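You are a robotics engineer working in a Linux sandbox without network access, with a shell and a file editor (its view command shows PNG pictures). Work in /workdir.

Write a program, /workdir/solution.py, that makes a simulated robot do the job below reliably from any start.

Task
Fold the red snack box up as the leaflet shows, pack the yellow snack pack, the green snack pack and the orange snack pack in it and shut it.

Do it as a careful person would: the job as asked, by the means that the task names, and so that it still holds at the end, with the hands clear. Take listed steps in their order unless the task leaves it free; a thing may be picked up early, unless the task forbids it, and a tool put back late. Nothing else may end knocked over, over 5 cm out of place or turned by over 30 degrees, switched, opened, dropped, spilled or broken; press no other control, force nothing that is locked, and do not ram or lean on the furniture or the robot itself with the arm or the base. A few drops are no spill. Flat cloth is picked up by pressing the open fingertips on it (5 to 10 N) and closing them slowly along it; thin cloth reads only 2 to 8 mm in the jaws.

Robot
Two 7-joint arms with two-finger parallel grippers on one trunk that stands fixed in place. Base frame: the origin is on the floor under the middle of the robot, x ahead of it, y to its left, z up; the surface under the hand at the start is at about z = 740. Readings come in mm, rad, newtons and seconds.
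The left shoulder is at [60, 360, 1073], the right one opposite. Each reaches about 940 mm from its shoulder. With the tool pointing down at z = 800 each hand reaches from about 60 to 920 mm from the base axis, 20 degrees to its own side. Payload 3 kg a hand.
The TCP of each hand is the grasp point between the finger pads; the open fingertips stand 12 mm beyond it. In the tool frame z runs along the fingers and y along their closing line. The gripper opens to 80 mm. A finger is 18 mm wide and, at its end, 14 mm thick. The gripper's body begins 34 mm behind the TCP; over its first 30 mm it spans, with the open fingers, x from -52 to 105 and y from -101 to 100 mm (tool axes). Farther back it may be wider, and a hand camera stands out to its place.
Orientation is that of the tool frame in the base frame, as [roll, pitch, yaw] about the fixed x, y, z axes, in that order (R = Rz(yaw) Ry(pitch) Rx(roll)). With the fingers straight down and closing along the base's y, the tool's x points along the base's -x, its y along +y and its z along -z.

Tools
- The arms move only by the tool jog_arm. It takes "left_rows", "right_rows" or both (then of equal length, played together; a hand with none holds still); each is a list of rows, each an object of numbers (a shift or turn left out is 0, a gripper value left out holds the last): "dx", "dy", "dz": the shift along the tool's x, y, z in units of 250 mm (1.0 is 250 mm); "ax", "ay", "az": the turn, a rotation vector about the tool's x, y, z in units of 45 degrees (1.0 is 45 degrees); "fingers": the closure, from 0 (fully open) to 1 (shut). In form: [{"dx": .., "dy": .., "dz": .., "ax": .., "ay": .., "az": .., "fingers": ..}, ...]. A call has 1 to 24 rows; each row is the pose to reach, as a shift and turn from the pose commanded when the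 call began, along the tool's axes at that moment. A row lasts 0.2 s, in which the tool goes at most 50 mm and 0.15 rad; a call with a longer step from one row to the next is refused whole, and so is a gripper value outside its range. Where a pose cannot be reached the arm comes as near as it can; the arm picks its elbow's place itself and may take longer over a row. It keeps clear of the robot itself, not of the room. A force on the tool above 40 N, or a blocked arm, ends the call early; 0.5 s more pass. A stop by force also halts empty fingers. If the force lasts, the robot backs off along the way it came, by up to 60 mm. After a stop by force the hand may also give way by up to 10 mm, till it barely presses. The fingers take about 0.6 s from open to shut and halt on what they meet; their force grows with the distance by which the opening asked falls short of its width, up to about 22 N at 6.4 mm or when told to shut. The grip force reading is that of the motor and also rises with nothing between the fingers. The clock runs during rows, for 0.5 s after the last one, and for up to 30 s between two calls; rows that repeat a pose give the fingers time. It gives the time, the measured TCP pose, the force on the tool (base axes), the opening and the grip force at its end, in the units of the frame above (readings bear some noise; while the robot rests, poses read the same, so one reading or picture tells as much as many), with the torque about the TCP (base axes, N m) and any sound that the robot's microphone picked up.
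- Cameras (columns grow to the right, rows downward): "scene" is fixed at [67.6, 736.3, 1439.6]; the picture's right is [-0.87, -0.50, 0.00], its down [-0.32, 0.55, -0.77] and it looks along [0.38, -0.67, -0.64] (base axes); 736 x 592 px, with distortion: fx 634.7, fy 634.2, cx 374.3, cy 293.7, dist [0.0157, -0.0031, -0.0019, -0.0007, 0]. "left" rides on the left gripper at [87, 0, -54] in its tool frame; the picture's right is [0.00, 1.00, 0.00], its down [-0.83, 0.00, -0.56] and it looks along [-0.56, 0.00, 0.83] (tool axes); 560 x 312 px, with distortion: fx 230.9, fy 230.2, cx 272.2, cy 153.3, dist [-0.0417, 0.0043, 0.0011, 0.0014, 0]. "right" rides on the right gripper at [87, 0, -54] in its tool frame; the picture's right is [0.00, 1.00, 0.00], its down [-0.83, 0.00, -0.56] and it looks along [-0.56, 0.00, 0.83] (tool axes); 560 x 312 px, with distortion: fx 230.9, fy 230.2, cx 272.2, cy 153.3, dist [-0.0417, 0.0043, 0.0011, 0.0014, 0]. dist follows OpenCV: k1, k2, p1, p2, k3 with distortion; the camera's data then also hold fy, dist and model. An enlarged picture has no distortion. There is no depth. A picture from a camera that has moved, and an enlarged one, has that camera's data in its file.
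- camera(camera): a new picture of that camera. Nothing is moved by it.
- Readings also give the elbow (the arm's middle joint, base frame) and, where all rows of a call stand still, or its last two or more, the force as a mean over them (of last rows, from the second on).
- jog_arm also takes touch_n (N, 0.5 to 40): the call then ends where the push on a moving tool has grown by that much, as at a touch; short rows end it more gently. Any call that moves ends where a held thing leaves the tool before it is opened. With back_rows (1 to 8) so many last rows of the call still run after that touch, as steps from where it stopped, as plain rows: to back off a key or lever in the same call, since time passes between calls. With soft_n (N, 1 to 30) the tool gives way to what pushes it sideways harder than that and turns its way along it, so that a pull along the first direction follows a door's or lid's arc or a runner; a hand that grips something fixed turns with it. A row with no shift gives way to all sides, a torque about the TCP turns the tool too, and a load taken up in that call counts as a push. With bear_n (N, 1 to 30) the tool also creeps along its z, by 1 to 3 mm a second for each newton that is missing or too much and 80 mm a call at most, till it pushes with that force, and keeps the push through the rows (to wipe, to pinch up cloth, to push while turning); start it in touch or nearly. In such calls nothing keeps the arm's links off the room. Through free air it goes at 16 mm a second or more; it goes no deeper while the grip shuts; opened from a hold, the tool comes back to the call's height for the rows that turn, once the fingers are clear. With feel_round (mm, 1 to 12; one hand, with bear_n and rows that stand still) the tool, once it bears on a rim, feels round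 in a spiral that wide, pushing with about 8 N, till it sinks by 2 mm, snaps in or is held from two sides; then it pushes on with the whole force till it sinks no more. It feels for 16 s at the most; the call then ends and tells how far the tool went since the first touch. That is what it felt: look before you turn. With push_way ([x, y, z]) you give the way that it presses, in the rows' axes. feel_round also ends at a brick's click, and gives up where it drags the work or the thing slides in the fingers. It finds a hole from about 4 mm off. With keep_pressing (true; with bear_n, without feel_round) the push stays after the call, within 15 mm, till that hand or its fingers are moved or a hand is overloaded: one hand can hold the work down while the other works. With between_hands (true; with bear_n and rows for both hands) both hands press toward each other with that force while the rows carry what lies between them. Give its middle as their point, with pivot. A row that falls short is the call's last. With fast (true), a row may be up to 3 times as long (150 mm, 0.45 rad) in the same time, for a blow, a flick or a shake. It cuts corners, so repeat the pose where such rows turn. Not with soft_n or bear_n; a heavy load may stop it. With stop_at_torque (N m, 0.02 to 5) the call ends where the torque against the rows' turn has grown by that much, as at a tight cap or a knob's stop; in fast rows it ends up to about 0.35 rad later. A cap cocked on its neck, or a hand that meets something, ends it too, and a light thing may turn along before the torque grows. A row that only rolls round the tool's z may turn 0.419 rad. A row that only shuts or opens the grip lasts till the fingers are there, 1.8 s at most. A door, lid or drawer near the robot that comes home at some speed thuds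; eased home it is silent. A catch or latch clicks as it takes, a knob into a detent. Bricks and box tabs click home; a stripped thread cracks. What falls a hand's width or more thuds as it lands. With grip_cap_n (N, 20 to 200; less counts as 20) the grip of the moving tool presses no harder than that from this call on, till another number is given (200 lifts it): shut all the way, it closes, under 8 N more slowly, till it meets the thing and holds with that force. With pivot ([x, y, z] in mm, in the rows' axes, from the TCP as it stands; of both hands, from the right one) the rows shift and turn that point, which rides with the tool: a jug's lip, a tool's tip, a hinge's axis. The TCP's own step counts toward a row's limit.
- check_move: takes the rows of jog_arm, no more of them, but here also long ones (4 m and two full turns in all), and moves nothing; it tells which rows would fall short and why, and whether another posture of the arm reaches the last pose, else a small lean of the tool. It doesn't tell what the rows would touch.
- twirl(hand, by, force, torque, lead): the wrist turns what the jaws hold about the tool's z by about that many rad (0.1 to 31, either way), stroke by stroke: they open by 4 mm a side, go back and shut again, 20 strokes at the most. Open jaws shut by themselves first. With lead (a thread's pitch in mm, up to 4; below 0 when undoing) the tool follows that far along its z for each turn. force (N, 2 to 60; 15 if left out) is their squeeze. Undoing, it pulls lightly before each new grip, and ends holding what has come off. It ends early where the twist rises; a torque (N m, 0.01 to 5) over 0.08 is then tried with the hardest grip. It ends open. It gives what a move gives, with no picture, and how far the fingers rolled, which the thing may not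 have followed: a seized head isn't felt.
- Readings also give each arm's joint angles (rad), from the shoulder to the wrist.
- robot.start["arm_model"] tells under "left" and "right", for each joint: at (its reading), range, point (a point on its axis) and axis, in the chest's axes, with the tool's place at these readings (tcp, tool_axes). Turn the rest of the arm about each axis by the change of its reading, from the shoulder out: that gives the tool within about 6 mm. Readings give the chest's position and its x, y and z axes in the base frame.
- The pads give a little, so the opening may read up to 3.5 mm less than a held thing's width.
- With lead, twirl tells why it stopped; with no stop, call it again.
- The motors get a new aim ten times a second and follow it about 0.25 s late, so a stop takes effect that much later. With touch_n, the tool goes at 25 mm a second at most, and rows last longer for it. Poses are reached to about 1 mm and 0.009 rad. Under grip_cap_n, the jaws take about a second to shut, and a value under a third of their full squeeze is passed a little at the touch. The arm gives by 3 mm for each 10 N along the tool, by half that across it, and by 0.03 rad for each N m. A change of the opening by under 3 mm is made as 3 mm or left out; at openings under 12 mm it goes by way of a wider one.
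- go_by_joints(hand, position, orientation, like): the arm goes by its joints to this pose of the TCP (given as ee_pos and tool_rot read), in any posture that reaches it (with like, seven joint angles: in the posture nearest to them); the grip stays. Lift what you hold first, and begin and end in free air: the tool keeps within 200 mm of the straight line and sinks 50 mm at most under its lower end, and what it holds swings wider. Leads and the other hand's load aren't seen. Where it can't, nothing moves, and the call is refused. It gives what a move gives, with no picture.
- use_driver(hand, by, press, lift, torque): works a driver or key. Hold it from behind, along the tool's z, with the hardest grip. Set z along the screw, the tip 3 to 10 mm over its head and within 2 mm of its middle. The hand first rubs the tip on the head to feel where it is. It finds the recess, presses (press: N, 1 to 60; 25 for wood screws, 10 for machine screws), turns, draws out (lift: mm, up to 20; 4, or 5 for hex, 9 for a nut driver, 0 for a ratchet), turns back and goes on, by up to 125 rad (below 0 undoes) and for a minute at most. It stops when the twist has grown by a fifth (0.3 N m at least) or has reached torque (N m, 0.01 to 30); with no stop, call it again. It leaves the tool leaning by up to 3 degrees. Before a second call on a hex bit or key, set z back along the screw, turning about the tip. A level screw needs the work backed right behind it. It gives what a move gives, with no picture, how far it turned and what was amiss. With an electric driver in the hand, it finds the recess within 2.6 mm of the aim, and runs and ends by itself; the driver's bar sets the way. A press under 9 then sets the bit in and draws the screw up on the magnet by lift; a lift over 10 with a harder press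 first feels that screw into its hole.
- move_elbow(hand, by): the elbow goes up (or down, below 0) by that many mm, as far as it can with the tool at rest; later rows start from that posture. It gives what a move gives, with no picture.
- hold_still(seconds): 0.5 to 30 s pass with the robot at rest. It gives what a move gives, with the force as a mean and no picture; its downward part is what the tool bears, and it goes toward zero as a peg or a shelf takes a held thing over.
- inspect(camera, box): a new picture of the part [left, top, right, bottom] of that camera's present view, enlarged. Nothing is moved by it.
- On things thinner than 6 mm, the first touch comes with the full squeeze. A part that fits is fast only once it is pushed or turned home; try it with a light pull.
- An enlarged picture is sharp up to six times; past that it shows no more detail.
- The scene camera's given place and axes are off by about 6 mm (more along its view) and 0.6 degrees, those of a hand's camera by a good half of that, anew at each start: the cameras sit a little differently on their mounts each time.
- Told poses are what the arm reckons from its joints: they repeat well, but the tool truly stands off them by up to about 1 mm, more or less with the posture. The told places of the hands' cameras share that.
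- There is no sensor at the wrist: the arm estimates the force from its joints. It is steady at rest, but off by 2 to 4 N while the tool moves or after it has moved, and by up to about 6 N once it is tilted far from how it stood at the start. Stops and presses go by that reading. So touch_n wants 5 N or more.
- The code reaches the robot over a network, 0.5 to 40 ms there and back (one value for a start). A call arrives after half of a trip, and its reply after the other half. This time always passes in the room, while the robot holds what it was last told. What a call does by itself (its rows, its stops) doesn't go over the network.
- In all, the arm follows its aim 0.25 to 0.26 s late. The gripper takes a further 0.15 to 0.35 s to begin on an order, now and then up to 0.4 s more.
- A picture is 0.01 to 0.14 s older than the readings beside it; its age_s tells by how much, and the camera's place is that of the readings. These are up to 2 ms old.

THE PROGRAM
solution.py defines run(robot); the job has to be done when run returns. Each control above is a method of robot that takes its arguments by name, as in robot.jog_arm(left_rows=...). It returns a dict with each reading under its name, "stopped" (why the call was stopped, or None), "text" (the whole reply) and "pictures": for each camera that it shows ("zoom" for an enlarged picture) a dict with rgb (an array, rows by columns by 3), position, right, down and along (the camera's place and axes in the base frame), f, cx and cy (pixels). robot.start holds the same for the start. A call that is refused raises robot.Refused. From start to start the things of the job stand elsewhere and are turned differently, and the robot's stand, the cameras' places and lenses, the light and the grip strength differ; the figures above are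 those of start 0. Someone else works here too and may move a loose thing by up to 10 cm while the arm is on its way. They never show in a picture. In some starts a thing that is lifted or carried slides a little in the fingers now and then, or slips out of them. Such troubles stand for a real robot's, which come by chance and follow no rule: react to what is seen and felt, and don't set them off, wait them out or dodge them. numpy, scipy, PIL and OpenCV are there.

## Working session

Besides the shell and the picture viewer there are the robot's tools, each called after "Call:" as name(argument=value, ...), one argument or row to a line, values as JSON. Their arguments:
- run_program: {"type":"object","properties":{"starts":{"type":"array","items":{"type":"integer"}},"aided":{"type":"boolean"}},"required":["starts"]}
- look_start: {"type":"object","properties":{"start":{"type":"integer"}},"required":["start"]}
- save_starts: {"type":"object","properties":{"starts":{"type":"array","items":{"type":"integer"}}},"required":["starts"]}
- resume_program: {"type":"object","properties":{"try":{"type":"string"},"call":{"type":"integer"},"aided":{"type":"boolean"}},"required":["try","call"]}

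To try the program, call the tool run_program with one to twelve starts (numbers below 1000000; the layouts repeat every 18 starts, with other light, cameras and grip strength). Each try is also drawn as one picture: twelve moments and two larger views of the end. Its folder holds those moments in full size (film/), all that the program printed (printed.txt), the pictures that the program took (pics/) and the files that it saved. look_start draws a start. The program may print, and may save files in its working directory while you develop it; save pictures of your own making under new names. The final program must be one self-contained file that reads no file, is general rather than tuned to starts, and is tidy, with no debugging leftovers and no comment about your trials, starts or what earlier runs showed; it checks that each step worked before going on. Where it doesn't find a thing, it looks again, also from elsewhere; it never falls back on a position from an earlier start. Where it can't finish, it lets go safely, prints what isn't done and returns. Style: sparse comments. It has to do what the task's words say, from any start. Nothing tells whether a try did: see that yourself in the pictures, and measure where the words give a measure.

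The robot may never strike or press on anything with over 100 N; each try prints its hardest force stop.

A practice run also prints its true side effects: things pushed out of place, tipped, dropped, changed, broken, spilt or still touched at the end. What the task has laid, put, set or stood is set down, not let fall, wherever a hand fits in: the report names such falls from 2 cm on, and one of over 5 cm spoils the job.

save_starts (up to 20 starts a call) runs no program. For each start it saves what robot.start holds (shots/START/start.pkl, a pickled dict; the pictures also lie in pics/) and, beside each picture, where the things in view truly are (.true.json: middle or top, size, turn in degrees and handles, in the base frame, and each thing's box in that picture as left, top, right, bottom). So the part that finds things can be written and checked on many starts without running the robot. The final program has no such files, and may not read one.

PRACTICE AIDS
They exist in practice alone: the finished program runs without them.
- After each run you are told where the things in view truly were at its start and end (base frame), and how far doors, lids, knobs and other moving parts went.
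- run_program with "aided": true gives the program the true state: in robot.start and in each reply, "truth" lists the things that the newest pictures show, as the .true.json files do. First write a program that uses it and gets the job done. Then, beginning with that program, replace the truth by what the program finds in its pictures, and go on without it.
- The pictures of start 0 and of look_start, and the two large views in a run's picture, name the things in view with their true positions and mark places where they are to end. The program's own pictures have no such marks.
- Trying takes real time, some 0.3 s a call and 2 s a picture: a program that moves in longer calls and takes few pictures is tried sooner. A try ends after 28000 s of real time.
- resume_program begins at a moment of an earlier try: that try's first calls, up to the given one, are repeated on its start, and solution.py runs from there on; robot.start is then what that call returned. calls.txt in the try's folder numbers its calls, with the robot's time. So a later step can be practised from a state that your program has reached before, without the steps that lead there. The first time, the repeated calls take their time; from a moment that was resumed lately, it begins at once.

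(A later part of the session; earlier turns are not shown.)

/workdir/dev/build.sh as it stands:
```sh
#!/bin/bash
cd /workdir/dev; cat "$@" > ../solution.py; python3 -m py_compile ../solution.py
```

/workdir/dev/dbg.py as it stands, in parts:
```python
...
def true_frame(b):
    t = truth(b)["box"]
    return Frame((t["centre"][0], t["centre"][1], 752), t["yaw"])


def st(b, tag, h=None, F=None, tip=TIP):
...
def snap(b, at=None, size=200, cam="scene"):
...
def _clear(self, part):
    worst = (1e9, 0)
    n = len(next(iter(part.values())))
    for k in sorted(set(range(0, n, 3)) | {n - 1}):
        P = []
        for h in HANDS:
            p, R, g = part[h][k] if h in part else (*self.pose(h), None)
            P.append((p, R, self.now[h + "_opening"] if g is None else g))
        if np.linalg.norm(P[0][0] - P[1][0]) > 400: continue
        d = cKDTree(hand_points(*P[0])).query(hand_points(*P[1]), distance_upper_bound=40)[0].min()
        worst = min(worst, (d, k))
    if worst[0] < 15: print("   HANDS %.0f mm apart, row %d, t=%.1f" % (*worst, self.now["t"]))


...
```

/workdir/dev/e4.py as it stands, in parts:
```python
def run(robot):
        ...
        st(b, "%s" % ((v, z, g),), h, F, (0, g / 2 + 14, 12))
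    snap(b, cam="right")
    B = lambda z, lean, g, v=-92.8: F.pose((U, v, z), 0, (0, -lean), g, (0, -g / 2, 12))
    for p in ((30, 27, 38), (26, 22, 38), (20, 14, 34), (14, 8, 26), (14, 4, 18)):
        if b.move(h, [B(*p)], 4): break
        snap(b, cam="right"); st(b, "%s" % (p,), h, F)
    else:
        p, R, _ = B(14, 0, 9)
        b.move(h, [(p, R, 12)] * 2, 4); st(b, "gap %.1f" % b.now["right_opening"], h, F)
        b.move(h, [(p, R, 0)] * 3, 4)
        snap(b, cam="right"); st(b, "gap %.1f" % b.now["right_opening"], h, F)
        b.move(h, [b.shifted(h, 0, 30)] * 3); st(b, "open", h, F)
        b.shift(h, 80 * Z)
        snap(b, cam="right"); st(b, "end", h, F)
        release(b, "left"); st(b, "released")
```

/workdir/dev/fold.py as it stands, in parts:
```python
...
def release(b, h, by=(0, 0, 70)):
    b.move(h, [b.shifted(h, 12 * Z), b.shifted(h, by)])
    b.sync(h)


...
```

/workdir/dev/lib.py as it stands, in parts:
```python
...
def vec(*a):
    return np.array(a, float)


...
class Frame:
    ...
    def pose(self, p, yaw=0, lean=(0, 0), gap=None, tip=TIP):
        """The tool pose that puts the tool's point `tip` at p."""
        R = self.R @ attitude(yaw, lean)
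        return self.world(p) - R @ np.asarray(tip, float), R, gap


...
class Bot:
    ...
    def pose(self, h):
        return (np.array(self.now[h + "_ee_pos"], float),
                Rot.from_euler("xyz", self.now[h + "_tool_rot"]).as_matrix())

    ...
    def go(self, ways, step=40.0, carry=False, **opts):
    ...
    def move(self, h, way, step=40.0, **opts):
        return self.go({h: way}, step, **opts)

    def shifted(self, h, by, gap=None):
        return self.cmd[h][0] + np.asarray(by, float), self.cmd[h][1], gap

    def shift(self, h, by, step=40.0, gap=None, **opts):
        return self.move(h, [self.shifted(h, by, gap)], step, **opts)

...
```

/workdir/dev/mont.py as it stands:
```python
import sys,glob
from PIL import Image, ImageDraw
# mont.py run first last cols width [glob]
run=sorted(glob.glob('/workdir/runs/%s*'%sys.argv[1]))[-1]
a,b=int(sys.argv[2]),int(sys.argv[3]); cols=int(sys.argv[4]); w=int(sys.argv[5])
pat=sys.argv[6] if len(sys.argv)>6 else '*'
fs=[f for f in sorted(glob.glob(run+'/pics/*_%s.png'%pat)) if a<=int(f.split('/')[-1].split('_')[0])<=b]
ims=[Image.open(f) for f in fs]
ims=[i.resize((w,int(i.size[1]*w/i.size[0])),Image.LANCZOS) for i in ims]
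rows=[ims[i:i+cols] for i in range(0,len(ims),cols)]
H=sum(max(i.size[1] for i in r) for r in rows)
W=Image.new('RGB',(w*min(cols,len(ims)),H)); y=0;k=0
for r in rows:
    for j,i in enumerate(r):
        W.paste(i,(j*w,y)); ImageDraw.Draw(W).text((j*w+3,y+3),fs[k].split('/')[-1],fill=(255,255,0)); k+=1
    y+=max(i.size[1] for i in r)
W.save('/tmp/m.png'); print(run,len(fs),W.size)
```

Call:
resume_program(
  try="029_start4",
  call=85,
  aided=true,
)

```text
start 4: the program ran to its end; ended at 225 s after 39 calls; force stops 0; side effects: none; picture: runs/031_start4/film.png
truly, at the start (base frame, mm): red snack box middle [495.0, 63.0, 753.0], turned 0.0 degrees; yellow snack pack middle [547.0, -252.0, 762.0], turned 86.0 degrees; red snack box inside top [495.0, 65.0, 755.0], turned 0.0 degrees; green snack pack middle [651.0, -264.0, 762.0], turned 78.0 degrees; orange snack pack middle [365.0, -304.0, 762.0], turned 155.0 degrees; red snack box left side middle [384.0, 63.0, 753.0], turned to 0.0 degrees (shut 90.0, open 0.0); order box board middle [495.0, 70.0, 746.0], turned -90.0 degrees; red snack box left back ear middle [384.0, 179.0, 753.0], turned to 0.0 degrees (shut 90.0, open 0.0); red snack box left front ear middle [384.0, -54.0, 753.0], turned to -0.0 degrees (shut 90.0, open 0.0); red snack box inner wall middle [495.0, -108.0, 753.0], turned to 0.0 degrees (shut 90.0, open 0.0); red snack box back wall middle [495.0, 180.0, 753.0], turned to -0.0 degrees (shut 90.0, open 0.0); red snack box front wall middle [495.0, -53.0, 753.0], turned to -0.0 degrees (shut 90.0, open 0.0); red snack box wall top middle [495.0, -81.0, 753.0], turned to -0.0 degrees (shut 90.0, open 0.0); red snack box right side middle [606.0, 64.0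, 753.0], turned to 0.0 degrees (shut 90.0, open 0.0); red snack box left lid wing middle [394.0, 294.0, 753.0], turned to 0.0 degrees (shut 90.0, open 0.0); red snack box right back ear middle [606.0, 179.0, 753.0], turned to 0.0 degrees (shut 90.0, open 0.0)
truly, at the end (base frame, mm): red snack box middle [465.0, 83.0, 753.0], turned -2.0 degrees; yellow snack pack middle [547.0, -252.0, 762.0], turned 86.0 degrees; red snack box inside top [465.0, 85.0, 755.0], turned -2.0 degrees; green snack pack middle [651.0, -264.0, 762.0], turned 78.0 degrees; orange snack pack middle [365.0, -304.0, 762.0], turned 155.0 degrees; red snack box inner wall middle [461.0, -19.0, 813.0], turned to 34.2 degrees (shut 90.0, open 0.0); red snack box wall top middle [461.0, -39.0, 795.0], turned to 56.1 degrees (shut 90.0, open 0.0); red snack box back wall middle [468.0, 199.0, 753.0], turned to 0.0 degrees (shut 90.0, open 0.0); red snack box right back ear middle [526.0, 170.0, 778.0], turned to 88.9 degrees (shut 90.0, open 0.0); red snack box front wall middle [461.0, -24.0, 773.0], turned to 50.4 degrees (shut 90.0, open 0.0); red snack box left front ear middle [404.0, -4.0, 778.0], turned to 89.3 degrees (shut 90.0, open 0.0); red snack box left back ear middle [408.0, 173.0, 778.0], turned to 89.1 degrees (shut 90.0, open 0.0); red snack box right front ear middle [519.0, -7.0, 778.0], turned to 89.0 degrees (shut 90.0, open 0.0); red snack box lid middle [471.0, 310.0, 753.0], turned to -0.0 degrees (shut 90.0, open 0.0); red snack box left side middle [378.0, 86.0, 778.0], turned to 89.7 degrees (shut 90.0, open 0.0); order box board middle [495.0, 70.0, 746.0], turned -90.0 degrees
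truly, parts that move: red snack box left side turns from 90 (shut) to 0 (open) degrees: 0 at the start, 0 to 90.3 on the way, 89.7 at the end; red snack box left back ear turns from 90 (shut) to 0 (open) degrees: 0 at the start, 0 to 89.1 on the way, 89.1 at the end; red snack box left front ear turns from 90 (shut) to 0 (open) degrees: -0 at the start, -0 to 91.8 on the way, 89.3 at the end; red snack box inner wall turns from 90 (shut) to 0 (open) degrees: 0 at the start, 0 to 64 on the way, 34.2 at the end; red snack box back wall turns from 90 (shut) to 0 (open) degrees: -0 at the start, -0 to -0 on the way, 0 at the end; red snack box front wall turns from 90 (shut) to 0 (open) degrees: -0 at the start, -0.1 to 90.5 on the way, 50.4 at the end; red snack box wall top turns from 90 (shut) to 0 (open) degrees: -0 at the start, -0 to 98.2 on the way, 56.1 at the end; red snack box right side turns from 90 (shut) to 0 (open) degrees: 0 at the start, 0 to 89.9 on the way, 89.8 at the end
1. 1318.]
arc 55 t=204 [ -11.7 -156.7   68.8] F[-2.1 -3.6  1.8] box 464,84,753 y-2 t0 nFE=90 fFE=89 nBE=89 fBE=89 FW=26 WT=41 IW=14
90 t=206 [-11.7 -91.8  89.3] F[-1.8 -3.5  1.7] box 464,84,753 y-2 t0 nFE=90 fFE=89 nBE=89 fBE=89 FW=53 WT=57 IW=12
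(-78, 85, 60) t=207 [-11.5 -78.5  85.3] F[ 0.4 -3.5  2.2] box 464,84,753 y-2 t0 nFE=90 fFE=89 nBE=89 fBE=89 FW=58 WT=64 IW=11
(-66, 78, 60) t=208 [-11.6 -66.5  78.8] F[-2.3 -2.9  3.1] box 464,84,753 y-2 t0 nFE=90 fFE=89 nBE=89 fBE=89 FW=64 WT=72 IW=11
(-60, 70, 50) t=210 [-11.6 -60.3  70.4] F[ 0.4 -2.2  2.2] box 464,84,753 y-2 t0 nS=90 nFE=90 fFE=89 nBE=89 fBE=89 FW=65 WT=84 IW=10
(-55, 64, 43) t=211 [-11.5 -55.7  64. ] F[-1.9 -4.   4.9] box 464,84,753 y-2 t0 nS=90 nFE=90 fFE=89 nBE=89 fBE=89 FW=69 WT=91 IW=9
(-49, 60, 38) t=212 [-11.4 -49.5  60.8] F[-3.6 -3.1  4.8] box 464,84,753 y-2 t0 nS=90 nFE=90 fFE=89 nBE=89 fBE=89 FW=85 WT=85 IW=8
(30, 27, 38) t=212 [-11.  -76.3  39.2] F[-0.2 -1.1  2.8] box 464,84,753 y-2 t0 nS=90 nFE=90 fFE=90 nBE=89 fBE=89 FW=89 WT=93 IW=8
(26, 22, 38) t=213 [-11.2 -75.3  34.4] F[-1.4 -0.6  5.2] box 464,84,753 y-2 t0 nS=90 nFE=92 fFE=90 nBE=89 fBE=89 FW=90 WT=97 IW=12
(20, 14, 34) t=214 [-11.1 -75.4  26.3] F[-2.  -0.9  6.1] box 464,84,753 y-2 t0 nS=90 nFE=91 fFE=90 nBE=89 fBE=89 FW=90 WT=98 IW=31
   elbow t=216 right swing 5 at [ 243. -235. 1313.]
   ! t=216.4 (left tool)
   HANDS 15 mm apart, row 2, t=216.4
   HANDS 15 mm apart, row 0, t=217.1
(14, 8, 26) t=217 [-10.8 -79.7  18.2] F[0.9 0.8 4.5] box 464,84,753 y-2 t0 nS=90 nFE=90 fFE=90 nBE=89 fBE=89 FW=90 WT=98 IW=54
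   HANDS 15 mm apart, row 0, t=218.4
(14, 4, 18) t=218 [-11.7 -81.5  16.5] F[0.  4.3 2.2] box 464,84,753 y-2 t0 nS=90 nFE=90 fFE=90 nBE=89 fBE=89 FW=89 WT=97 IW=62
   HANDS 14 mm apart, row 0, t=219.3
gap 21.5 t=219 [-11.4 -82.8  17.2] F[ 0.3 10.4  3.6] box 465,83,753 y-2 t0 nS=90 nFE=90 fFE=90 nBE=89 fBE=89 FW=89 WT=96 IW=63
   HANDS 14 mm apart, row 0, t=220.4
gap 21.5 t=220 [-11.4 -83.   17.2] F[ 0.3 10.   4. ] box 465,83,753 y-2 t0 nS=90 nFE=90 fFE=90 nBE=89 fBE=89 FW=89 WT=96 IW=64
   HANDS 14 mm apart, row 0, t=222.4
open t=222 [-11.8 -82.8  17.1] F[-0.6  1.6  0.5] box 465,83,753 y-2 t0 nS=90 nFE=90 fFE=90 nBE=89 fBE=89 FW=88 WT=94 IW=60
   HANDS 13 mm apart, row 0, t=224.1
end t=224 [-10.9 -88.6  93.7] F[ 0.4 -0.3 -1. ] box 465,83,753 y-2 t0 nS=90 nFE=89 fFE=89 nBE=89 fBE=89 FW=50 WT=56 IW=34
   HANDS 15 mm apart, row 2, t=225.2
released t=225 box 465,83,753 y-2 t0 nS=90 nFE=89 fFE=89 nBE=89 fBE=89 FW=50 WT=56 IW=34
```

```bash
cd /workdir; sed -n '100,130p' runs/031_start4/calls.txt; ls runs/031_start4/pics; python3 dev/mont.py 031 140 200 2 800 right
```

```text
100 206.4 s camera
101 207.3 s jog_arm
102 208.2 s jog_arm
103 209.7 s jog_arm
104 210.6 s jog_arm
105 211.5 s jog_arm
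106 211.5 s camera
107 212.4 s jog_arm
108 212.5 s camera
109 213.4 s jog_arm
110 213.4 s camera
111 214.5 s jog_arm
112 214.5 s camera
113 216.4 s jog_arm
114 217.1 s jog_arm
115 217.1 s camera
116 218.4 s jog_arm
117 218.4 s camera
118 219.3 s jog_arm
119 220.4 s jog_arm
120 220.4 s camera
121 222.4 s jog_arm
122 224.1 s jog_arm
123 224.1 s camera
124 225.2 s jog_arm
115_zoom.json
115_zoom.png
122_scene.json
122_scene.png
123_zoom.json
123_zoom.png
132_right.json
132_right.png
138_right.json
138_right.png
140_right.json
140_right.png
142_right.json
142_right.png
144_right.json
144_right.png
147_right.json
147_right.png
150_right.json
150_right.png
153_right.json
153_right.png
156_right.json
156_right.png
/workdir/runs/031_start4 7 (1600, 1780)
```

View /tmp/m.png

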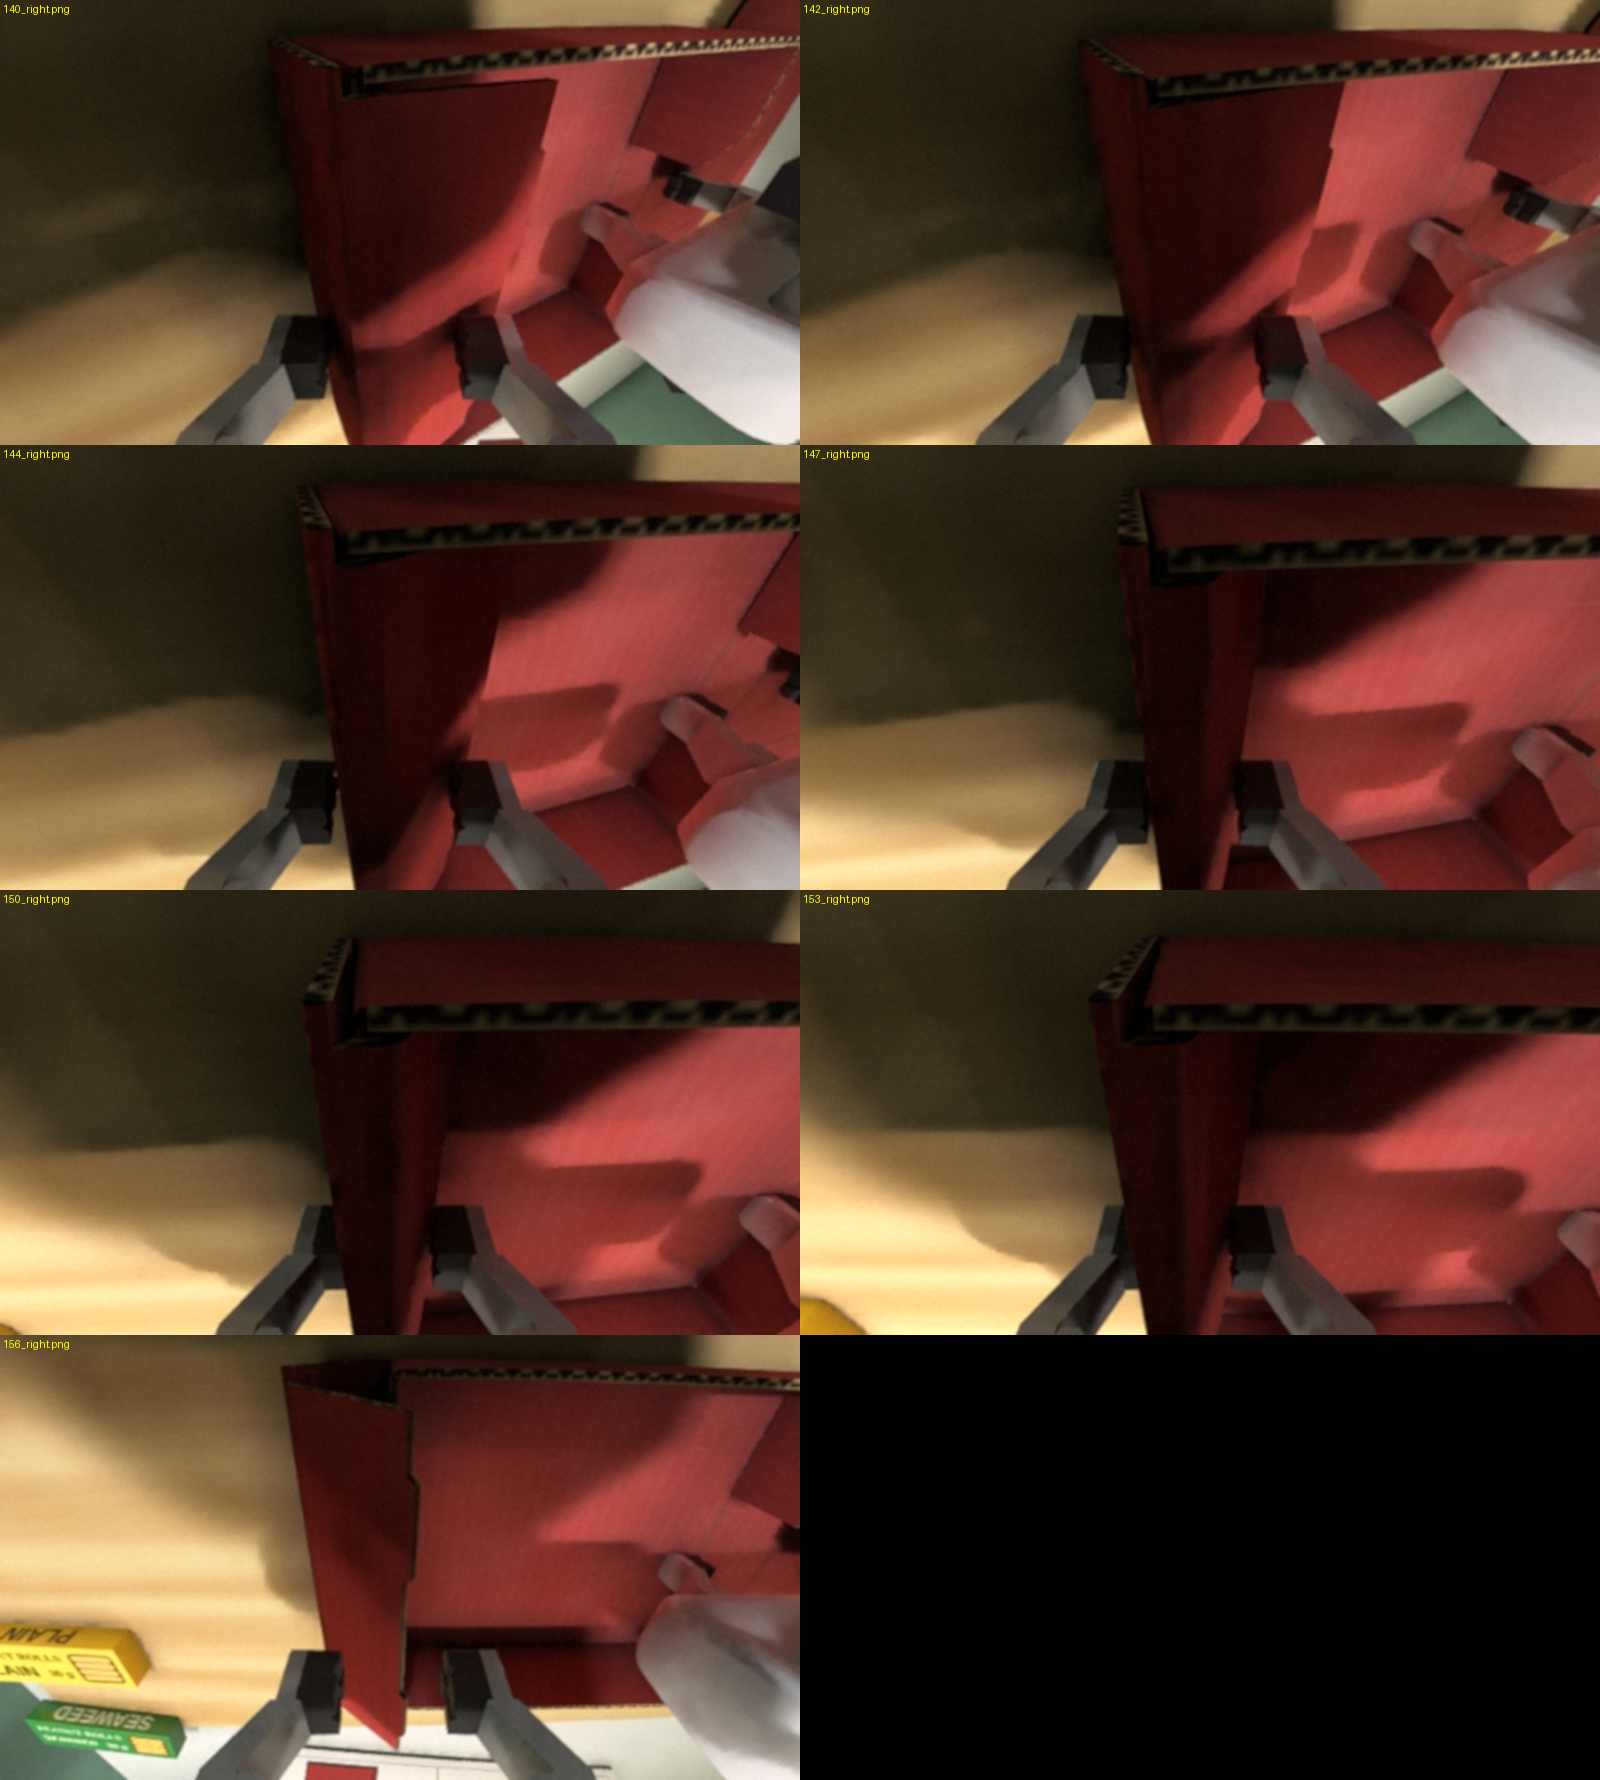

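```bash
cd /workdir/dev; cat > e8.py <<'E'

def run(robot):
    b = Bot(robot)
    F = true_frame(b); h = "right"; U = -12
    B = lambda z, lean, g, v=-92.8: F.pose((U, v, z), 0, (0, -lean), g, (0, -g / 2, 12))
    def rep(tag):
        st(b, "%s gap %.1f grip %.0f" % (tag, b.now["right_opening"], b.now["right_grasp_force"]), h, F)
    b.move(h, [B(9, 4, 26), B(6, 0, 26)], 3); rep("low")
    p, R, _ = B(6, 0, 22)
    b.move(h, [(p, R, 0)] * 4, 4); rep("pinch")
    for k in range(4):
        b.shift(h, F.R @ vec(0, -1.5, 0), 1); rep("push")
    for k in range(4):
        b.shift(h, F.R @ vec(0, 0, 1.5), 1); rep("lift")
    snap(b, cam="right")
    b.move(h, [b.shifted(h, 0, 40)] * 3); rep("open")
E
./build.sh lib.py dbg.py fold.py e8.py
```

```text
(no output)
```

Call:
resume_program(
  try="031_start4",
  call=115,
  aided=true,
)

```text
start 4: the program ran to its end; ended at 232 s after 12 calls; force stops 0; side effects: order is still touched; order lid is still touched; picture: runs/032_start4/film.png
truly, at the start (base frame, mm): red snack box middle [495.0, 63.0, 753.0], turned 0.0 degrees; yellow snack pack middle [547.0, -252.0, 762.0], turned 86.0 degrees; red snack box inside top [495.0, 65.0, 755.0], turned 0.0 degrees; green snack pack middle [651.0, -264.0, 762.0], turned 78.0 degrees; orange snack pack middle [365.0, -304.0, 762.0], turned 155.0 degrees; red snack box left side middle [384.0, 63.0, 753.0], turned to 0.0 degrees (shut 90.0, open 0.0); order box board middle [495.0, 70.0, 746.0], turned -90.0 degrees; red snack box left back ear middle [384.0, 179.0, 753.0], turned to 0.0 degrees (shut 90.0, open 0.0); red snack box left front ear middle [384.0, -54.0, 753.0], turned to -0.0 degrees (shut 90.0, open 0.0); red snack box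 inner wall middle [495.0, -108.0, 753.0], turned to 0.0 degrees (shut 90.0, open 0.0); red snack box back wall middle [495.0, 180.0, 753.0], turned to -0.0 degrees (shut 90.0, open 0.0); red snack box front wall middle [495.0, -53.0, 753.0], turned to -0.0 degrees (shut 90.0, open 0.0); red snack box wall top middle [495.0, -81.0, 753.0], turned to -0.0 degrees (shut 90.0, open 0.0); red snack box right side middle [606.0, 64.0, 753.0], turned to 0.0 degrees (shut 90.0, open 0.0); red snack box left lid wing middle [394.0, 294.0, 753.0], turned to 0.0 degrees (shut 90.0, open 0.0); red snack box right back ear middle [606.0, 179.0, 753.0], turned to 0.0 degrees (shut 90.0, open 0.0)
truly, at the end (base frame, mm): red snack box middle [464.0, 84.0, 753.0], turned -2.0 degrees; yellow snack pack middle [547.0, -252.0, 762.0], turned 86.0 degrees; red snack box inside top [465.0, 85.0, 755.0], turned -2.0 degrees; green snack pack middle [651.0, -264.0, 762.0], turned 78.0 degrees; orange snack pack middle [365.0, -304.0, 762.0], turned 155.0 degrees; red snack box front wall middle [461.0, -8.0, 778.0], turned to 89.6 degrees (shut 90.0, open 0.0); red snack box inner wall middle [462.0, 0.0, 781.0], turned to 106.1 degrees (shut 90.0, open 0.0); red snack box back wall middle [468.0, 200.0, 753.0], turned to -0.0 degrees (shut 90.0, open 0.0); red snack box wall top middle [462.0, -5.0, 804.0], turned to 70.0 degrees (shut 90.0, open 0.0); red snack box left front ear middle [404.0, -3.0, 778.0], turned to 89.6 degrees (shut 90.0, open 0.0); red snack box right back ear middle [526.0, 170.0, 778.0], turned to 89.0 degrees (shut 90.0, open 0.0); red snack box right front ear middle [519.0, -7.0, 778.0], turned to 89.6 degrees (shut 90.0, open 0.0); red snack box left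 back ear middle [408.0, 174.0, 778.0], turned to 89.1 degrees (shut 90.0, open 0.0); order box board middle [495.0, 70.0, 746.0], turned -90.0 degrees; red snack box lid middle [472.0, 311.0, 753.0], turned to 0.0 degrees (shut 90.0, open 0.0); red snack box left side middle [378.0, 86.0, 778.0], turned to 89.7 degrees (shut 90.0, open 0.0)
truly, parts that move: red snack box left side turns from 90 (shut) to 0 (open) degrees: 0 at the start, 0 to 90.3 on the way, 89.7 at the end; red snack box left back ear turns from 90 (shut) to 0 (open) degrees: 0 at the start, 0 to 89.1 on the way, 89.1 at the end; red snack box left front ear turns from 90 (shut) to 0 (open) degrees: -0 at the start, -0 to 91.8 on the way, 89.6 at the end; red snack box inner wall turns from 90 (shut) to 0 (open) degrees: 0 at the start, 0 to 106.1 on the way, 106.1 at the end; red snack box back wall turns from 90 (shut) to 0 (open) degrees: -0 at the start, -0 to 0.3 on the way, -0 at the end; red snack box front wall turns from 90 (shut) to 0 (open) degrees: -0 at the start, -0.1 to 90.5 on the way, 89.6 at the end; red snack box wall top turns from 90 (shut) to 0 (open) degrees: -0 at the start, -0 to 98.2 on the way, 70 at the end; red snack box right side turns from 90 (shut) to 0 (open) degrees: 0 at the start, 0 to 90.1 on the way, 89.8 at the end
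   HANDS 7 mm apart, row 4, t=219.2
low gap 27.4 grip 4 t=219 [-12.5 -79.7   7.7] F[ 1.  -0.9  8.1] box 464,84,753 y-2 t0 nS=90 fS=90 nFE=90 fFE=90 nBE=89 fBE=89 FW=90 WT=97 IW=60
   HANDS 8 mm apart, row 0, t=220.5
pinch gap 23.7 grip 18 t=220 [-12.4 -81.7   7.7] F[-0.4 -0.9  8.4] box 464,84,753 y-2 t0 nS=90 fS=90 nFE=90 fFE=90 nBE=89 fBE=89 FW=90 WT=88 IW=74
   HANDS 9 mm apart, row 0, t=222.1
push gap 20.7 grip 16 t=222 [-12.1 -83.    7.4] F[-0.2  0.6  8.3] box 464,84,753 y-2 t0 nS=90 fS=90 nFE=90 fFE=90 nBE=89 fBE=89 FW=90 WT=80 IW=85
   HANDS 10 mm apart, row 0, t=223.1
push gap 18.1 grip 15 t=223 [-12.6 -84.2   7.5] F[0. 0. 9.] box 464,84,753 y-2 t0 nS=90 fS=90 nFE=90 fFE=90 nBE=89 fBE=89 FW=90 WT=76 IW=93
   HANDS 12 mm apart, row 0, t=224.0
push gap 17.4 grip 14 t=224 [-12.5 -84.9   7.7] F[-0.3  2.6  6.2] box 464,84,753 y-2 t0 nS=90 fS=90 nFE=90 fFE=90 nBE=89 fBE=89 FW=89 WT=76 IW=94
   HANDS 13 mm apart, row 0, t=225.4
push gap 16.6 grip 21 t=225 [-12.4 -85.4   7.8] F[1.3 6.2 8.3] box 465,84,753 y-2 t0 nS=90 fS=90 nFE=90 fFE=90 nBE=89 fBE=89 FW=89 WT=75 IW=96
   HANDS 14 mm apart, row 1, t=226.3
lift gap 15.5 grip 21 t=226 [-12.4 -85.7   8. ] F[-0.3  4.3  4.6] box 465,84,753 y-2 t0 nS=90 fS=90 nFE=90 fFE=90 nBE=89 fBE=89 FW=89 WT=73 IW=98
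   HANDS 13 mm apart, row 1, t=227.3
lift gap 15.2 grip 20 t=227 [-12.4 -86.1   8.1] F[1.  4.7 3.7] box 465,84,753 y-2 t0 nS=90 fS=90 nFE=90 fFE=90 nBE=89 fBE=89 FW=89 WT=72 IW=100
   HANDS 13 mm apart, row 1, t=228.2
lift gap 14.1 grip 20 t=228 [-12.4 -86.8   8.1] F[ 3.2  4.1 -0.8] box 464,84,754 y-2 t0 nS=90 fS=90 nFE=90 fFE=90 nBE=89 fBE=89 FW=89 WT=71 IW=102
   HANDS 13 mm apart, row 0, t=229.1
lift gap 13.3 grip 18 t=229 [-12.7 -87.    9.1] F[ 3.   4.4 -1.1] box 464,84,754 y-2 t0 nS=90 fS=90 nFE=90 fFE=90 nBE=89 fBE=89 FW=89 WT=71 IW=104
   HANDS 13 mm apart, row 0, t=231.5
open gap 39.6 grip 0 t=232 [-13.  -87.4   9.1] F[ 0.   0.5 -0.3] box 464,84,753 y-2 t0 nS=90 fS=90 nFE=90 fFE=90 nBE=89 fBE=89 FW=90 WT=70 IW=106
```

```bash
cd /workdir/dev; tail -1 ../runs/032_start4/calls.txt; sed -i 's/if worst\[0\] < 15/if worst[0] < 6/' dbg.py; cat > e8.py <<'E'

def run(robot):
    b = Bot(robot)
    F = true_frame(b); h = "right"; U = -12
    P = lambda v, z, g: F.pose((U, v, z), 0, (0, 0), g)
    def rep(tag):
        st(b, "%s gap %.1f grip %.0f" % (tag, b.now["right_opening"], b.now["right_grasp_force"]), h, F)
    for k in range(3):
        b.move(h, [P(-87.5, 5, 24)] * 2, 3); rep("low")
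        b.move(h, [P(-88, 5, 0)] * 6, 3); rep("pinch")
        b.move(h, [P(-89, 7, 0)] * 6, 3); rep("lift")
        b.now.update(robot.hold_still(seconds=2)); rep("wait " + b.now["text"][:60])
    snap(b, cam="right")
    b.move(h, [b.shifted(h, 0, 40)] * 3); rep("open")
E
./build.sh lib.py dbg.py fold.py e8.py
```

```text
127 231.5 s jog_arm
```

Call:
resume_program(
  try="032_start4",
  call=127,
  aided=true,
)

```text
start 4: the program ran to its end; ended at 256 s after 14 calls; force stops 0; side effects: order is still touched; order lid is still touched; picture: runs/033_start4/film.png
truly, at the start (base frame, mm): red snack box middle [495.0, 63.0, 753.0], turned 0.0 degrees; yellow snack pack middle [547.0, -252.0, 762.0], turned 86.0 degrees; red snack box inside top [495.0, 65.0, 755.0], turned 0.0 degrees; green snack pack middle [651.0, -264.0, 762.0], turned 78.0 degrees; orange snack pack middle [365.0, -304.0, 762.0], turned 155.0 degrees; red snack box left side middle [384.0, 63.0, 753.0], turned to 0.0 degrees (shut 90.0, open 0.0); order box board middle [495.0, 70.0, 746.0], turned -90.0 degrees; red snack box left back ear middle [384.0, 179.0, 753.0], turned to 0.0 degrees (shut 90.0, open 0.0); red snack box left front ear middle [384.0, -54.0, 753.0], turned to -0.0 degrees (shut 90.0, open 0.0); red snack box inner wall middle [495.0, -108.0, 753.0], turned to 0.0 degrees (shut 90.0, open 0.0); red snack box back wall middle [495.0, 180.0, 753.0], turned to -0.0 degrees (shut 90.0, open 0.0); red snack box front wall middle [495.0, -53.0, 753.0], turned to -0.0 degrees (shut 90.0, open 0.0); red snack box wall top middle [495.0, -81.0, 753.0], turned to -0.0 degrees (shut 90.0, open 0.0); red snack box right side middle [606.0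, 64.0, 753.0], turned to 0.0 degrees (shut 90.0, open 0.0); red snack box left lid wing middle [394.0, 294.0, 753.0], turned to 0.0 degrees (shut 90.0, open 0.0); red snack box right back ear middle [606.0, 179.0, 753.0], turned to 0.0 degrees (shut 90.0, open 0.0)
truly, at the end (base frame, mm): red snack box middle [465.0, 83.0, 753.0], turned -2.0 degrees; yellow snack pack middle [547.0, -252.0, 762.0], turned 86.0 degrees; red snack box inside top [465.0, 85.0, 755.0], turned -2.0 degrees; green snack pack middle [651.0, -264.0, 762.0], turned 78.0 degrees; orange snack pack middle [365.0, -304.0, 762.0], turned 155.0 degrees; red snack box front wall middle [462.0, -8.0, 778.0], turned to 89.4 degrees (shut 90.0, open 0.0); red snack box inner wall middle [462.0, -1.0, 779.0], turned to 95.4 degrees (shut 90.0, open 0.0); red snack box back wall middle [469.0, 199.0, 753.0], turned to -0.0 degrees (shut 90.0, open 0.0); red snack box wall top middle [462.0, -5.0, 803.0], turned to 83.7 degrees (shut 90.0, open 0.0); red snack box left front ear middle [405.0, -3.0, 778.0], turned to 89.6 degrees (shut 90.0, open 0.0); red snack box right back ear middle [527.0, 170.0, 778.0], turned to 88.9 degrees (shut 90.0, open 0.0); red snack box left back ear middle [409.0, 174.0, 778.0], turned to 89.1 degrees (shut 90.0, open 0.0); order box board middle [495.0, 70.0, 746.0], turned -90.0 degrees; red snack box lid middle [472.0, 310.0, 753.0], turned to 0.0 degrees (shut 90.0, open 0.0); red snack box left side middle [378.0, 86.0, 778.0], turned to 89.6 degrees (shut 90.0, open 0.0); red snack box right side middle [551.0, 80.0, 778.0], turned to 89.8 degrees (shut 90.0, open 0.0)
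truly, parts that move: red snack box left side turns from 90 (shut) to 0 (open) degrees: 0 at the start, 0 to 90.3 on the way, 89.6 at the end; red snack box left back ear turns from 90 (shut) to 0 (open) degrees: 0 at the start, 0 to 89.1 on the way, 89.1 at the end; red snack box left front ear turns from 90 (shut) to 0 (open) degrees: -0 at the start, -0 to 89.8 on the way, 89.6 at the end; red snack box inner wall turns from 90 (shut) to 0 (open) degrees: 0 at the start, 0 to 108 on the way, 95.4 at the end; red snack box back wall turns from 90 (shut) to 0 (open) degrees: -0 at the start, -0 to 0.3 on the way, -0 at the end; red snack box front wall turns from 90 (shut) to 0 (open) degrees: -0 at the start, -0 to 90.3 on the way, 89.4 at the end; red snack box wall top turns from 90 (shut) to 0 (open) degrees: -0 at the start, -0 to 97.9 on the way, 83.7 at the end; red snack box right side turns from 90 (shut) to 0 (open) degrees: 0 at the start, 0 to 90.1 on the way, 89.8 at the end
low gap 23.7 grip 0 t=233 [-12.3 -88.4   8.3] F[-3.2 -2.9  6.5] box 465,84,753 y-2 t0 nS=90 fS=90 nFE=90 nBE=89 fBE=89 FW=90 WT=70 IW=106
pinch gap 9.2 grip 21 t=235 [-12.3 -89.1   8.4] F[-2.  -3.1  6.9] box 465,83,753 y-2 t0 nS=90 fS=90 nFE=90 nBE=89 fBE=89 FW=90 WT=72 IW=108
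lift gap 9.2 grip 21 t=236 [-12.2 -89.1   8.4] F[-0.3  2.1  2. ] box 465,83,753 y-2 t0 nS=90 fS=90 nFE=90 nBE=89 fBE=89 FW=90 WT=72 IW=108
wait t: 239.0
left_ee_pos: [484.4, 210.2, 767.1]
left_tool_rot: [ gap 9.2 grip 21 t=239 [-12.1 -89.2   8.4] F[0.1 2.2 0.7] box 465,83,753 y-2 t0 nS=90 fS=90 nFE=90 nBE=89 fBE=89 FW=90 WT=72 IW=108
   ! t=240.4 heard: click, click
low gap 24.4 grip 0 t=240 [-12.1 -88.7   7.2] F[-0.3 -0.3  4.7] box 465,83,753 y-2 t0 nS=90 fS=90 nFE=90 nBE=89 fBE=89 FW=90 WT=81 IW=98
pinch gap 9.2 grip 21 t=242 [-12.  -89.2   7. ] F[-0.7 -0.6  5.8] box 465,83,753 y-2 t0 nS=90 fS=90 nFE=90 nBE=89 fBE=89 FW=90 WT=82 IW=99
lift gap 9.2 grip 21 t=244 [-12.  -89.2   7. ] F[1.1 1.2 0.5] box 465,83,753 y-2 t0 nS=90 fS=90 nFE=90 nBE=89 fBE=89 FW=90 WT=82 IW=99
wait t: 246.8
left_ee_pos: [484.5, 210.2, 767.1]
left_tool_rot: [ gap 9.2 grip 21 t=247 [-12.1 -89.3   7. ] F[1.3 0.8 0.2] box 465,83,753 y-2 t0 nS=90 fS=90 nFE=90 nBE=89 fBE=89 FW=90 WT=82 IW=99
low gap 24.4 grip 0 t=248 [-12.1 -88.3   6.7] F[-0.2 -1.8  6. ] box 465,83,753 y-2 t0 nS=90 fS=90 nFE=90 nBE=89 fBE=89 FW=90 WT=82 IW=97
pinch gap 9.2 grip 21 t=250 [-12.1 -89.2   6.9] F[-1.1 -4.4  4.5] box 465,83,753 y-2 t0 nS=90 fS=90 nFE=90 nBE=89 fBE=89 FW=90 WT=84 IW=96
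lift gap 9.2 grip 21 t=252 [-12.1 -89.3   6.9] F[ 1.  -0.6 -1.3] box 465,83,754 y-2 t0 nS=90 fS=90 nFE=90 nBE=89 fBE=89 FW=90 WT=84 IW=96
wait t: 254.1
left_ee_pos: [484.6, 210.1, 767.1]
left_tool_rot: [ gap 9.2 grip 21 t=254 [-12.1 -89.3   6.9] F[ 0.8 -1.1 -1.4] box 465,83,753 y-2 t0 nS=90 fS=90 nFE=90 nBE=89 fBE=89 FW=90 WT=84 IW=96
open gap 40.3 grip 0 t=256 [-11.8 -90.    7.2] F[-0.8  0.4  1.1] box 465,83,753 y-2 t0 nS=90 fS=90 nFE=90 nBE=89 fBE=89 FW=89 WT=84 IW=95
```

```bash
cd /workdir/dev; cat > e8.py <<'E'

def run(robot):
    b = Bot(robot)
    F = true_frame(b); h = "right"; U = -12
    P = lambda v, z, g: F.pose((U, v, z), 0, (0, 0), g)
    def rep(tag):
        st(b, "%s gap %.1f grip %.0f" % (tag, b.now["right_opening"], b.now["right_grasp_force"]), h, F)
    b.move(h, [P(-79.5, 10, 26)] * 2, 3); rep("low")
    for g in (22, 19, 16, 13, 10, 7, 4):
        b.move(h, [P(-93 + max(b.now["right_opening"] - 3, 9) / 2, 10, g)] * 3, 3); rep("ask %d" % g)
    b.move(h, [P(-88.5, 10, 14)] * 2, 3); rep("loose")
    b.move(h, [b.shifted(h, 0)] * 8, bear_n=18); rep("press " + b.now["text"][:50].replace("\\n", " "))
    snap(b, cam="right")
    b.move(h, [b.shifted(h, 3 * Z, 30), b.shifted(h, 90 * Z, 30)]); rep("open")
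    release(b, "left")
    b.go({"right": [F.pose((0, -300, 150), 0)], "left": [F.pose((-100, 400, 250), 0)]})
    snap(b, F.o, 200); st(b, "end")
E
./build.sh lib.py dbg.py fold.py e8.py
```

```text
(no output)
```

Call:
resume_program(
  try="031_start4",
  call=115,
  aided=true,
)

```text
start 4: the program ran to its end; ended at 243 s after 17 calls; force stops 0; side effects: none; picture: runs/034_start4/film.png
truly, at the start (base frame, mm): red snack box middle [495.0, 63.0, 753.0], turned 0.0 degrees; yellow snack pack middle [547.0, -252.0, 762.0], turned 86.0 degrees; red snack box inside top [495.0, 65.0, 755.0], turned 0.0 degrees; green snack pack middle [651.0, -264.0, 762.0], turned 78.0 degrees; orange snack pack middle [365.0, -304.0, 762.0], turned 155.0 degrees; red snack box left side middle [384.0, 63.0, 753.0], turned to 0.0 degrees (shut 90.0, open 0.0); order box board middle [495.0, 70.0, 746.0], turned -90.0 degrees; red snack box left back ear middle [384.0, 179.0, 753.0], turned to 0.0 degrees (shut 90.0, open 0.0); red snack box left front ear middle [384.0, -54.0, 753.0], turned to -0.0 degrees (shut 90.0, open 0.0); red snack box inner wall middle [495.0, -108.0, 753.0], turned to 0.0 degrees (shut 90.0, open 0.0); red snack box back wall middle [495.0, 180.0, 753.0], turned to -0.0 degrees (shut 90.0, open 0.0); red snack box front wall middle [495.0, -53.0, 753.0], turned to -0.0 degrees (shut 90.0, open 0.0); red snack box wall top middle [495.0, -81.0, 753.0], turned to -0.0 degrees (shut 90.0, open 0.0); red snack box right side middle [606.0, 64.0, 753.0], turned to 0.0 degrees (shut 90.0, open 0.0); red snack box left lid wing middle [394.0, 294.0, 753.0], turned to 0.0 degrees (shut 90.0, open 0.0); red snack box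 right back ear middle [606.0, 179.0, 753.0], turned to 0.0 degrees (shut 90.0, open 0.0)
truly, at the end (base frame, mm): red snack box middle [465.0, 83.0, 753.0], turned -2.0 degrees; yellow snack pack middle [547.0, -252.0, 762.0], turned 86.0 degrees; red snack box inside top [465.0, 85.0, 755.0], turned -2.0 degrees; green snack pack middle [651.0, -264.0, 762.0], turned 78.0 degrees; orange snack pack middle [365.0, -304.0, 762.0], turned 155.0 degrees; red snack box wall top middle [461.0, -38.0, 795.0], turned to 56.0 degrees (shut 90.0, open 0.0); red snack box inner wall middle [462.0, -13.0, 805.0], turned to 56.3 degrees (shut 90.0, open 0.0); red snack box front wall middle [461.0, -24.0, 773.0], turned to 51.6 degrees (shut 90.0, open 0.0); red snack box left front ear middle [404.0, -4.0, 778.0], turned to 88.8 degrees (shut 90.0, open 0.0); red snack box lid flap middle [475.0, 417.0, 754.0], turned to 0.0 degrees (shut 90.0, open 0.0); red snack box left lid wing middle [371.0, 317.0, 754.0], turned to 0.1 degrees (shut 90.0, open 0.0); red snack box lid middle [472.0, 310.0, 753.0], turned to -0.0 degrees (shut 90.0, open 0.0); order box board middle [495.0, 70.0, 746.0], turned -90.0 degrees; red snack box left side middle [378.0, 86.0, 778.0], turned to 89.6 degrees (shut 90.0, open 0.0); red snack box right side middle [551.0, 81.0, 778.0], turned to 89.8 degrees (shut 90.0, open 0.0); red snack box right lid wing middle [573.0, 310.0, 754.0], turned to 0.2 degrees (shut 90.0, open 0.0)
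truly, parts that move: red snack box left side turns from 90 (shut) to 0 (open) degrees: 0 at the start, 0 to 90.3 on the way, 89.6 at the end; red snack box left back ear turns from 90 (shut) to 0 (open) degrees: 0 at the start, 0 to 89.1 on the way, 89.1 at the end; red snack box left front ear turns from 90 (shut) to 0 (open) degrees: -0 at the start, -0 to 90 on the way, 88.8 at the end; red snack box inner wall turns from 90 (shut) to 0 (open) degrees: 0 at the start, 0 to 109.9 on the way, 56.3 at the end; red snack box back wall turns from 90 (shut) to 0 (open) degrees: -0 at the start, -0 to -0 on the way, 0 at the end; red snack box front wall turns from 90 (shut) to 0 (open) degrees: -0 at the start, -0 to 90.4 on the way, 51.6 at the end; red snack box wall top turns from 90 (shut) to 0 (open) degrees: -0 at the start, -0 to 97.9 on the way, 56 at the end; red snack box right side turns from 90 (shut) to 0 (open) degrees: 0 at the start, 0 to 90 on the way, 89.8 at the end
   HANDS 6 mm apart, row 3, t=219.1
low gap 26.6 grip 3 t=219 [-12.  -80.5  10. ] F[-1.5 -1.7  4.8] box 464,84,753 y-2 t0 nS=90 fS=90 nFE=90 nBE=89 fBE=89 FW=89 WT=96 IW=62
ask 22 gap 25.5 grip 8 t=220 [-12.2 -81.2   8.9] F[1.2 1.1 2.7] box 464,84,753 y-2 t0 nS=90 fS=90 nFE=90 nBE=89 fBE=89 FW=89 WT=96 IW=63
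ask 19 gap 24.4 grip 12 t=222 [-12.2 -81.8   8.7] F[0.5 1.  3.9] box 464,84,753 y-2 t0 nS=90 fS=90 nFE=90 nBE=89 fBE=89 FW=89 WT=93 IW=68
ask 16 gap 22.2 grip 12 t=224 [-12.3 -82.4   8.9] F[-0.9 -0.6  5.3] box 464,84,753 y-2 t0 nS=90 fS=90 nFE=90 nBE=89 fBE=89 FW=90 WT=85 IW=78
ask 13 gap 20.4 grip 17 t=225 [-12.4 -83.4   8.8] F[1.4 0.1 3.4] box 464,84,753 y-2 t0 nS=90 fS=90 nFE=90 nBE=89 fBE=89 FW=90 WT=80 IW=85
ask 10 gap 17.8 grip 16 t=226 [-12.3 -84.5   9. ] F[ 1.4 -0.4  3.1] box 464,84,753 y-2 t0 nS=90 fS=90 nFE=90 nBE=89 fBE=89 FW=90 WT=76 IW=93
ask 7 gap 16.6 grip 14 t=227 [-12.2 -85.    8.8] F[-0.1  0.1  3.2] box 464,84,753 y-2 t0 nS=90 fS=90 nFE=90 nBE=89 fBE=89 FW=90 WT=74 IW=96
ask 4 gap 10.0 grip 16 t=229 [-12.3 -88.2   9.1] F[ 0.2 -2.5  4.3] box 464,84,753 y-2 t0 nS=90 fS=90 nFE=90 nBE=89 fBE=89 FW=90 WT=69 IW=110
loose gap 16.3 grip 4 t=231 [-13.  -86.4   8. ] F[-0.3  5.5  1.2] box 465,83,753 y-2 t0 nS=90 fS=90 nFE=90 nBE=89 fBE=89 FW=89 WT=73 IW=98
press t: 232.8
left_ee_pos: [484.3, 210.2, 766.9]
left_t gap 15.9 grip 5 t=233 [-12.7 -86.4   7.9] F[-4.   2.2 17.9] box 465,83,753 y-2 t0 nS=90 fS=90 nFE=90 nBE=89 fBE=89 FW=89 WT=74 IW=98
open gap 30.0 grip 0 t=235 [-12.8 -89.   89.4] F[-1.1 -0.5  0.1] box 465,83,753 y-2 t0 nS=90 nFE=89 nBE=89 fBE=89 FW=53 WT=56 IW=57
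end t=243 box 465,83,753 y-2 t0 nS=90 fS=90 nFE=89 nBE=89 FW=52 WT=56 IW=56
```

```bash
cd /workdir/dev; cat > e8.py <<'E'

def run(robot):
    b = Bot(robot)
    F = true_frame(b); h = "right"; U = -12
    P = lambda v, z, g: F.pose((U, v, z), 0, (0, 0), g)
    def rep(tag):
        st(b, "%s gap %.1f grip %.0f" % (tag, b.now["right_opening"], b.now["right_grasp_force"]), h, F)
    b.move(h, [P(-80, 9, 26)] * 2, 3); rep("low")
    for k in range(6):
        b.move(h, [P(-94 + max(b.now["right_opening"] - 6, 9) / 2, 9.5, 0)] * 5, 3); rep("pinch")
        if b.now["right_opening"] < 9.8: break
    b.move(h, [b.shifted(h, 0)] * 10, bear_n=22); rep("press " + b.now["text"][:50].replace("\\n", " "))
    snap(b, cam="right")
    b.move(h, [b.shifted(h, 0, 30)] * 3); rep("open")
    b.move(h, [b.shifted(h, 90 * Z, 30)]); rep("up")
    release(b, "left")
    b.go({"right": [F.pose((0, -300, 150), 0)], "left": [F.pose((-100, 400, 250), 0)]})
    snap(b, F.o, 200); st(b, "end")
E
./build.sh lib.py dbg.py fold.py e8.py
```

```text
(no output)
```

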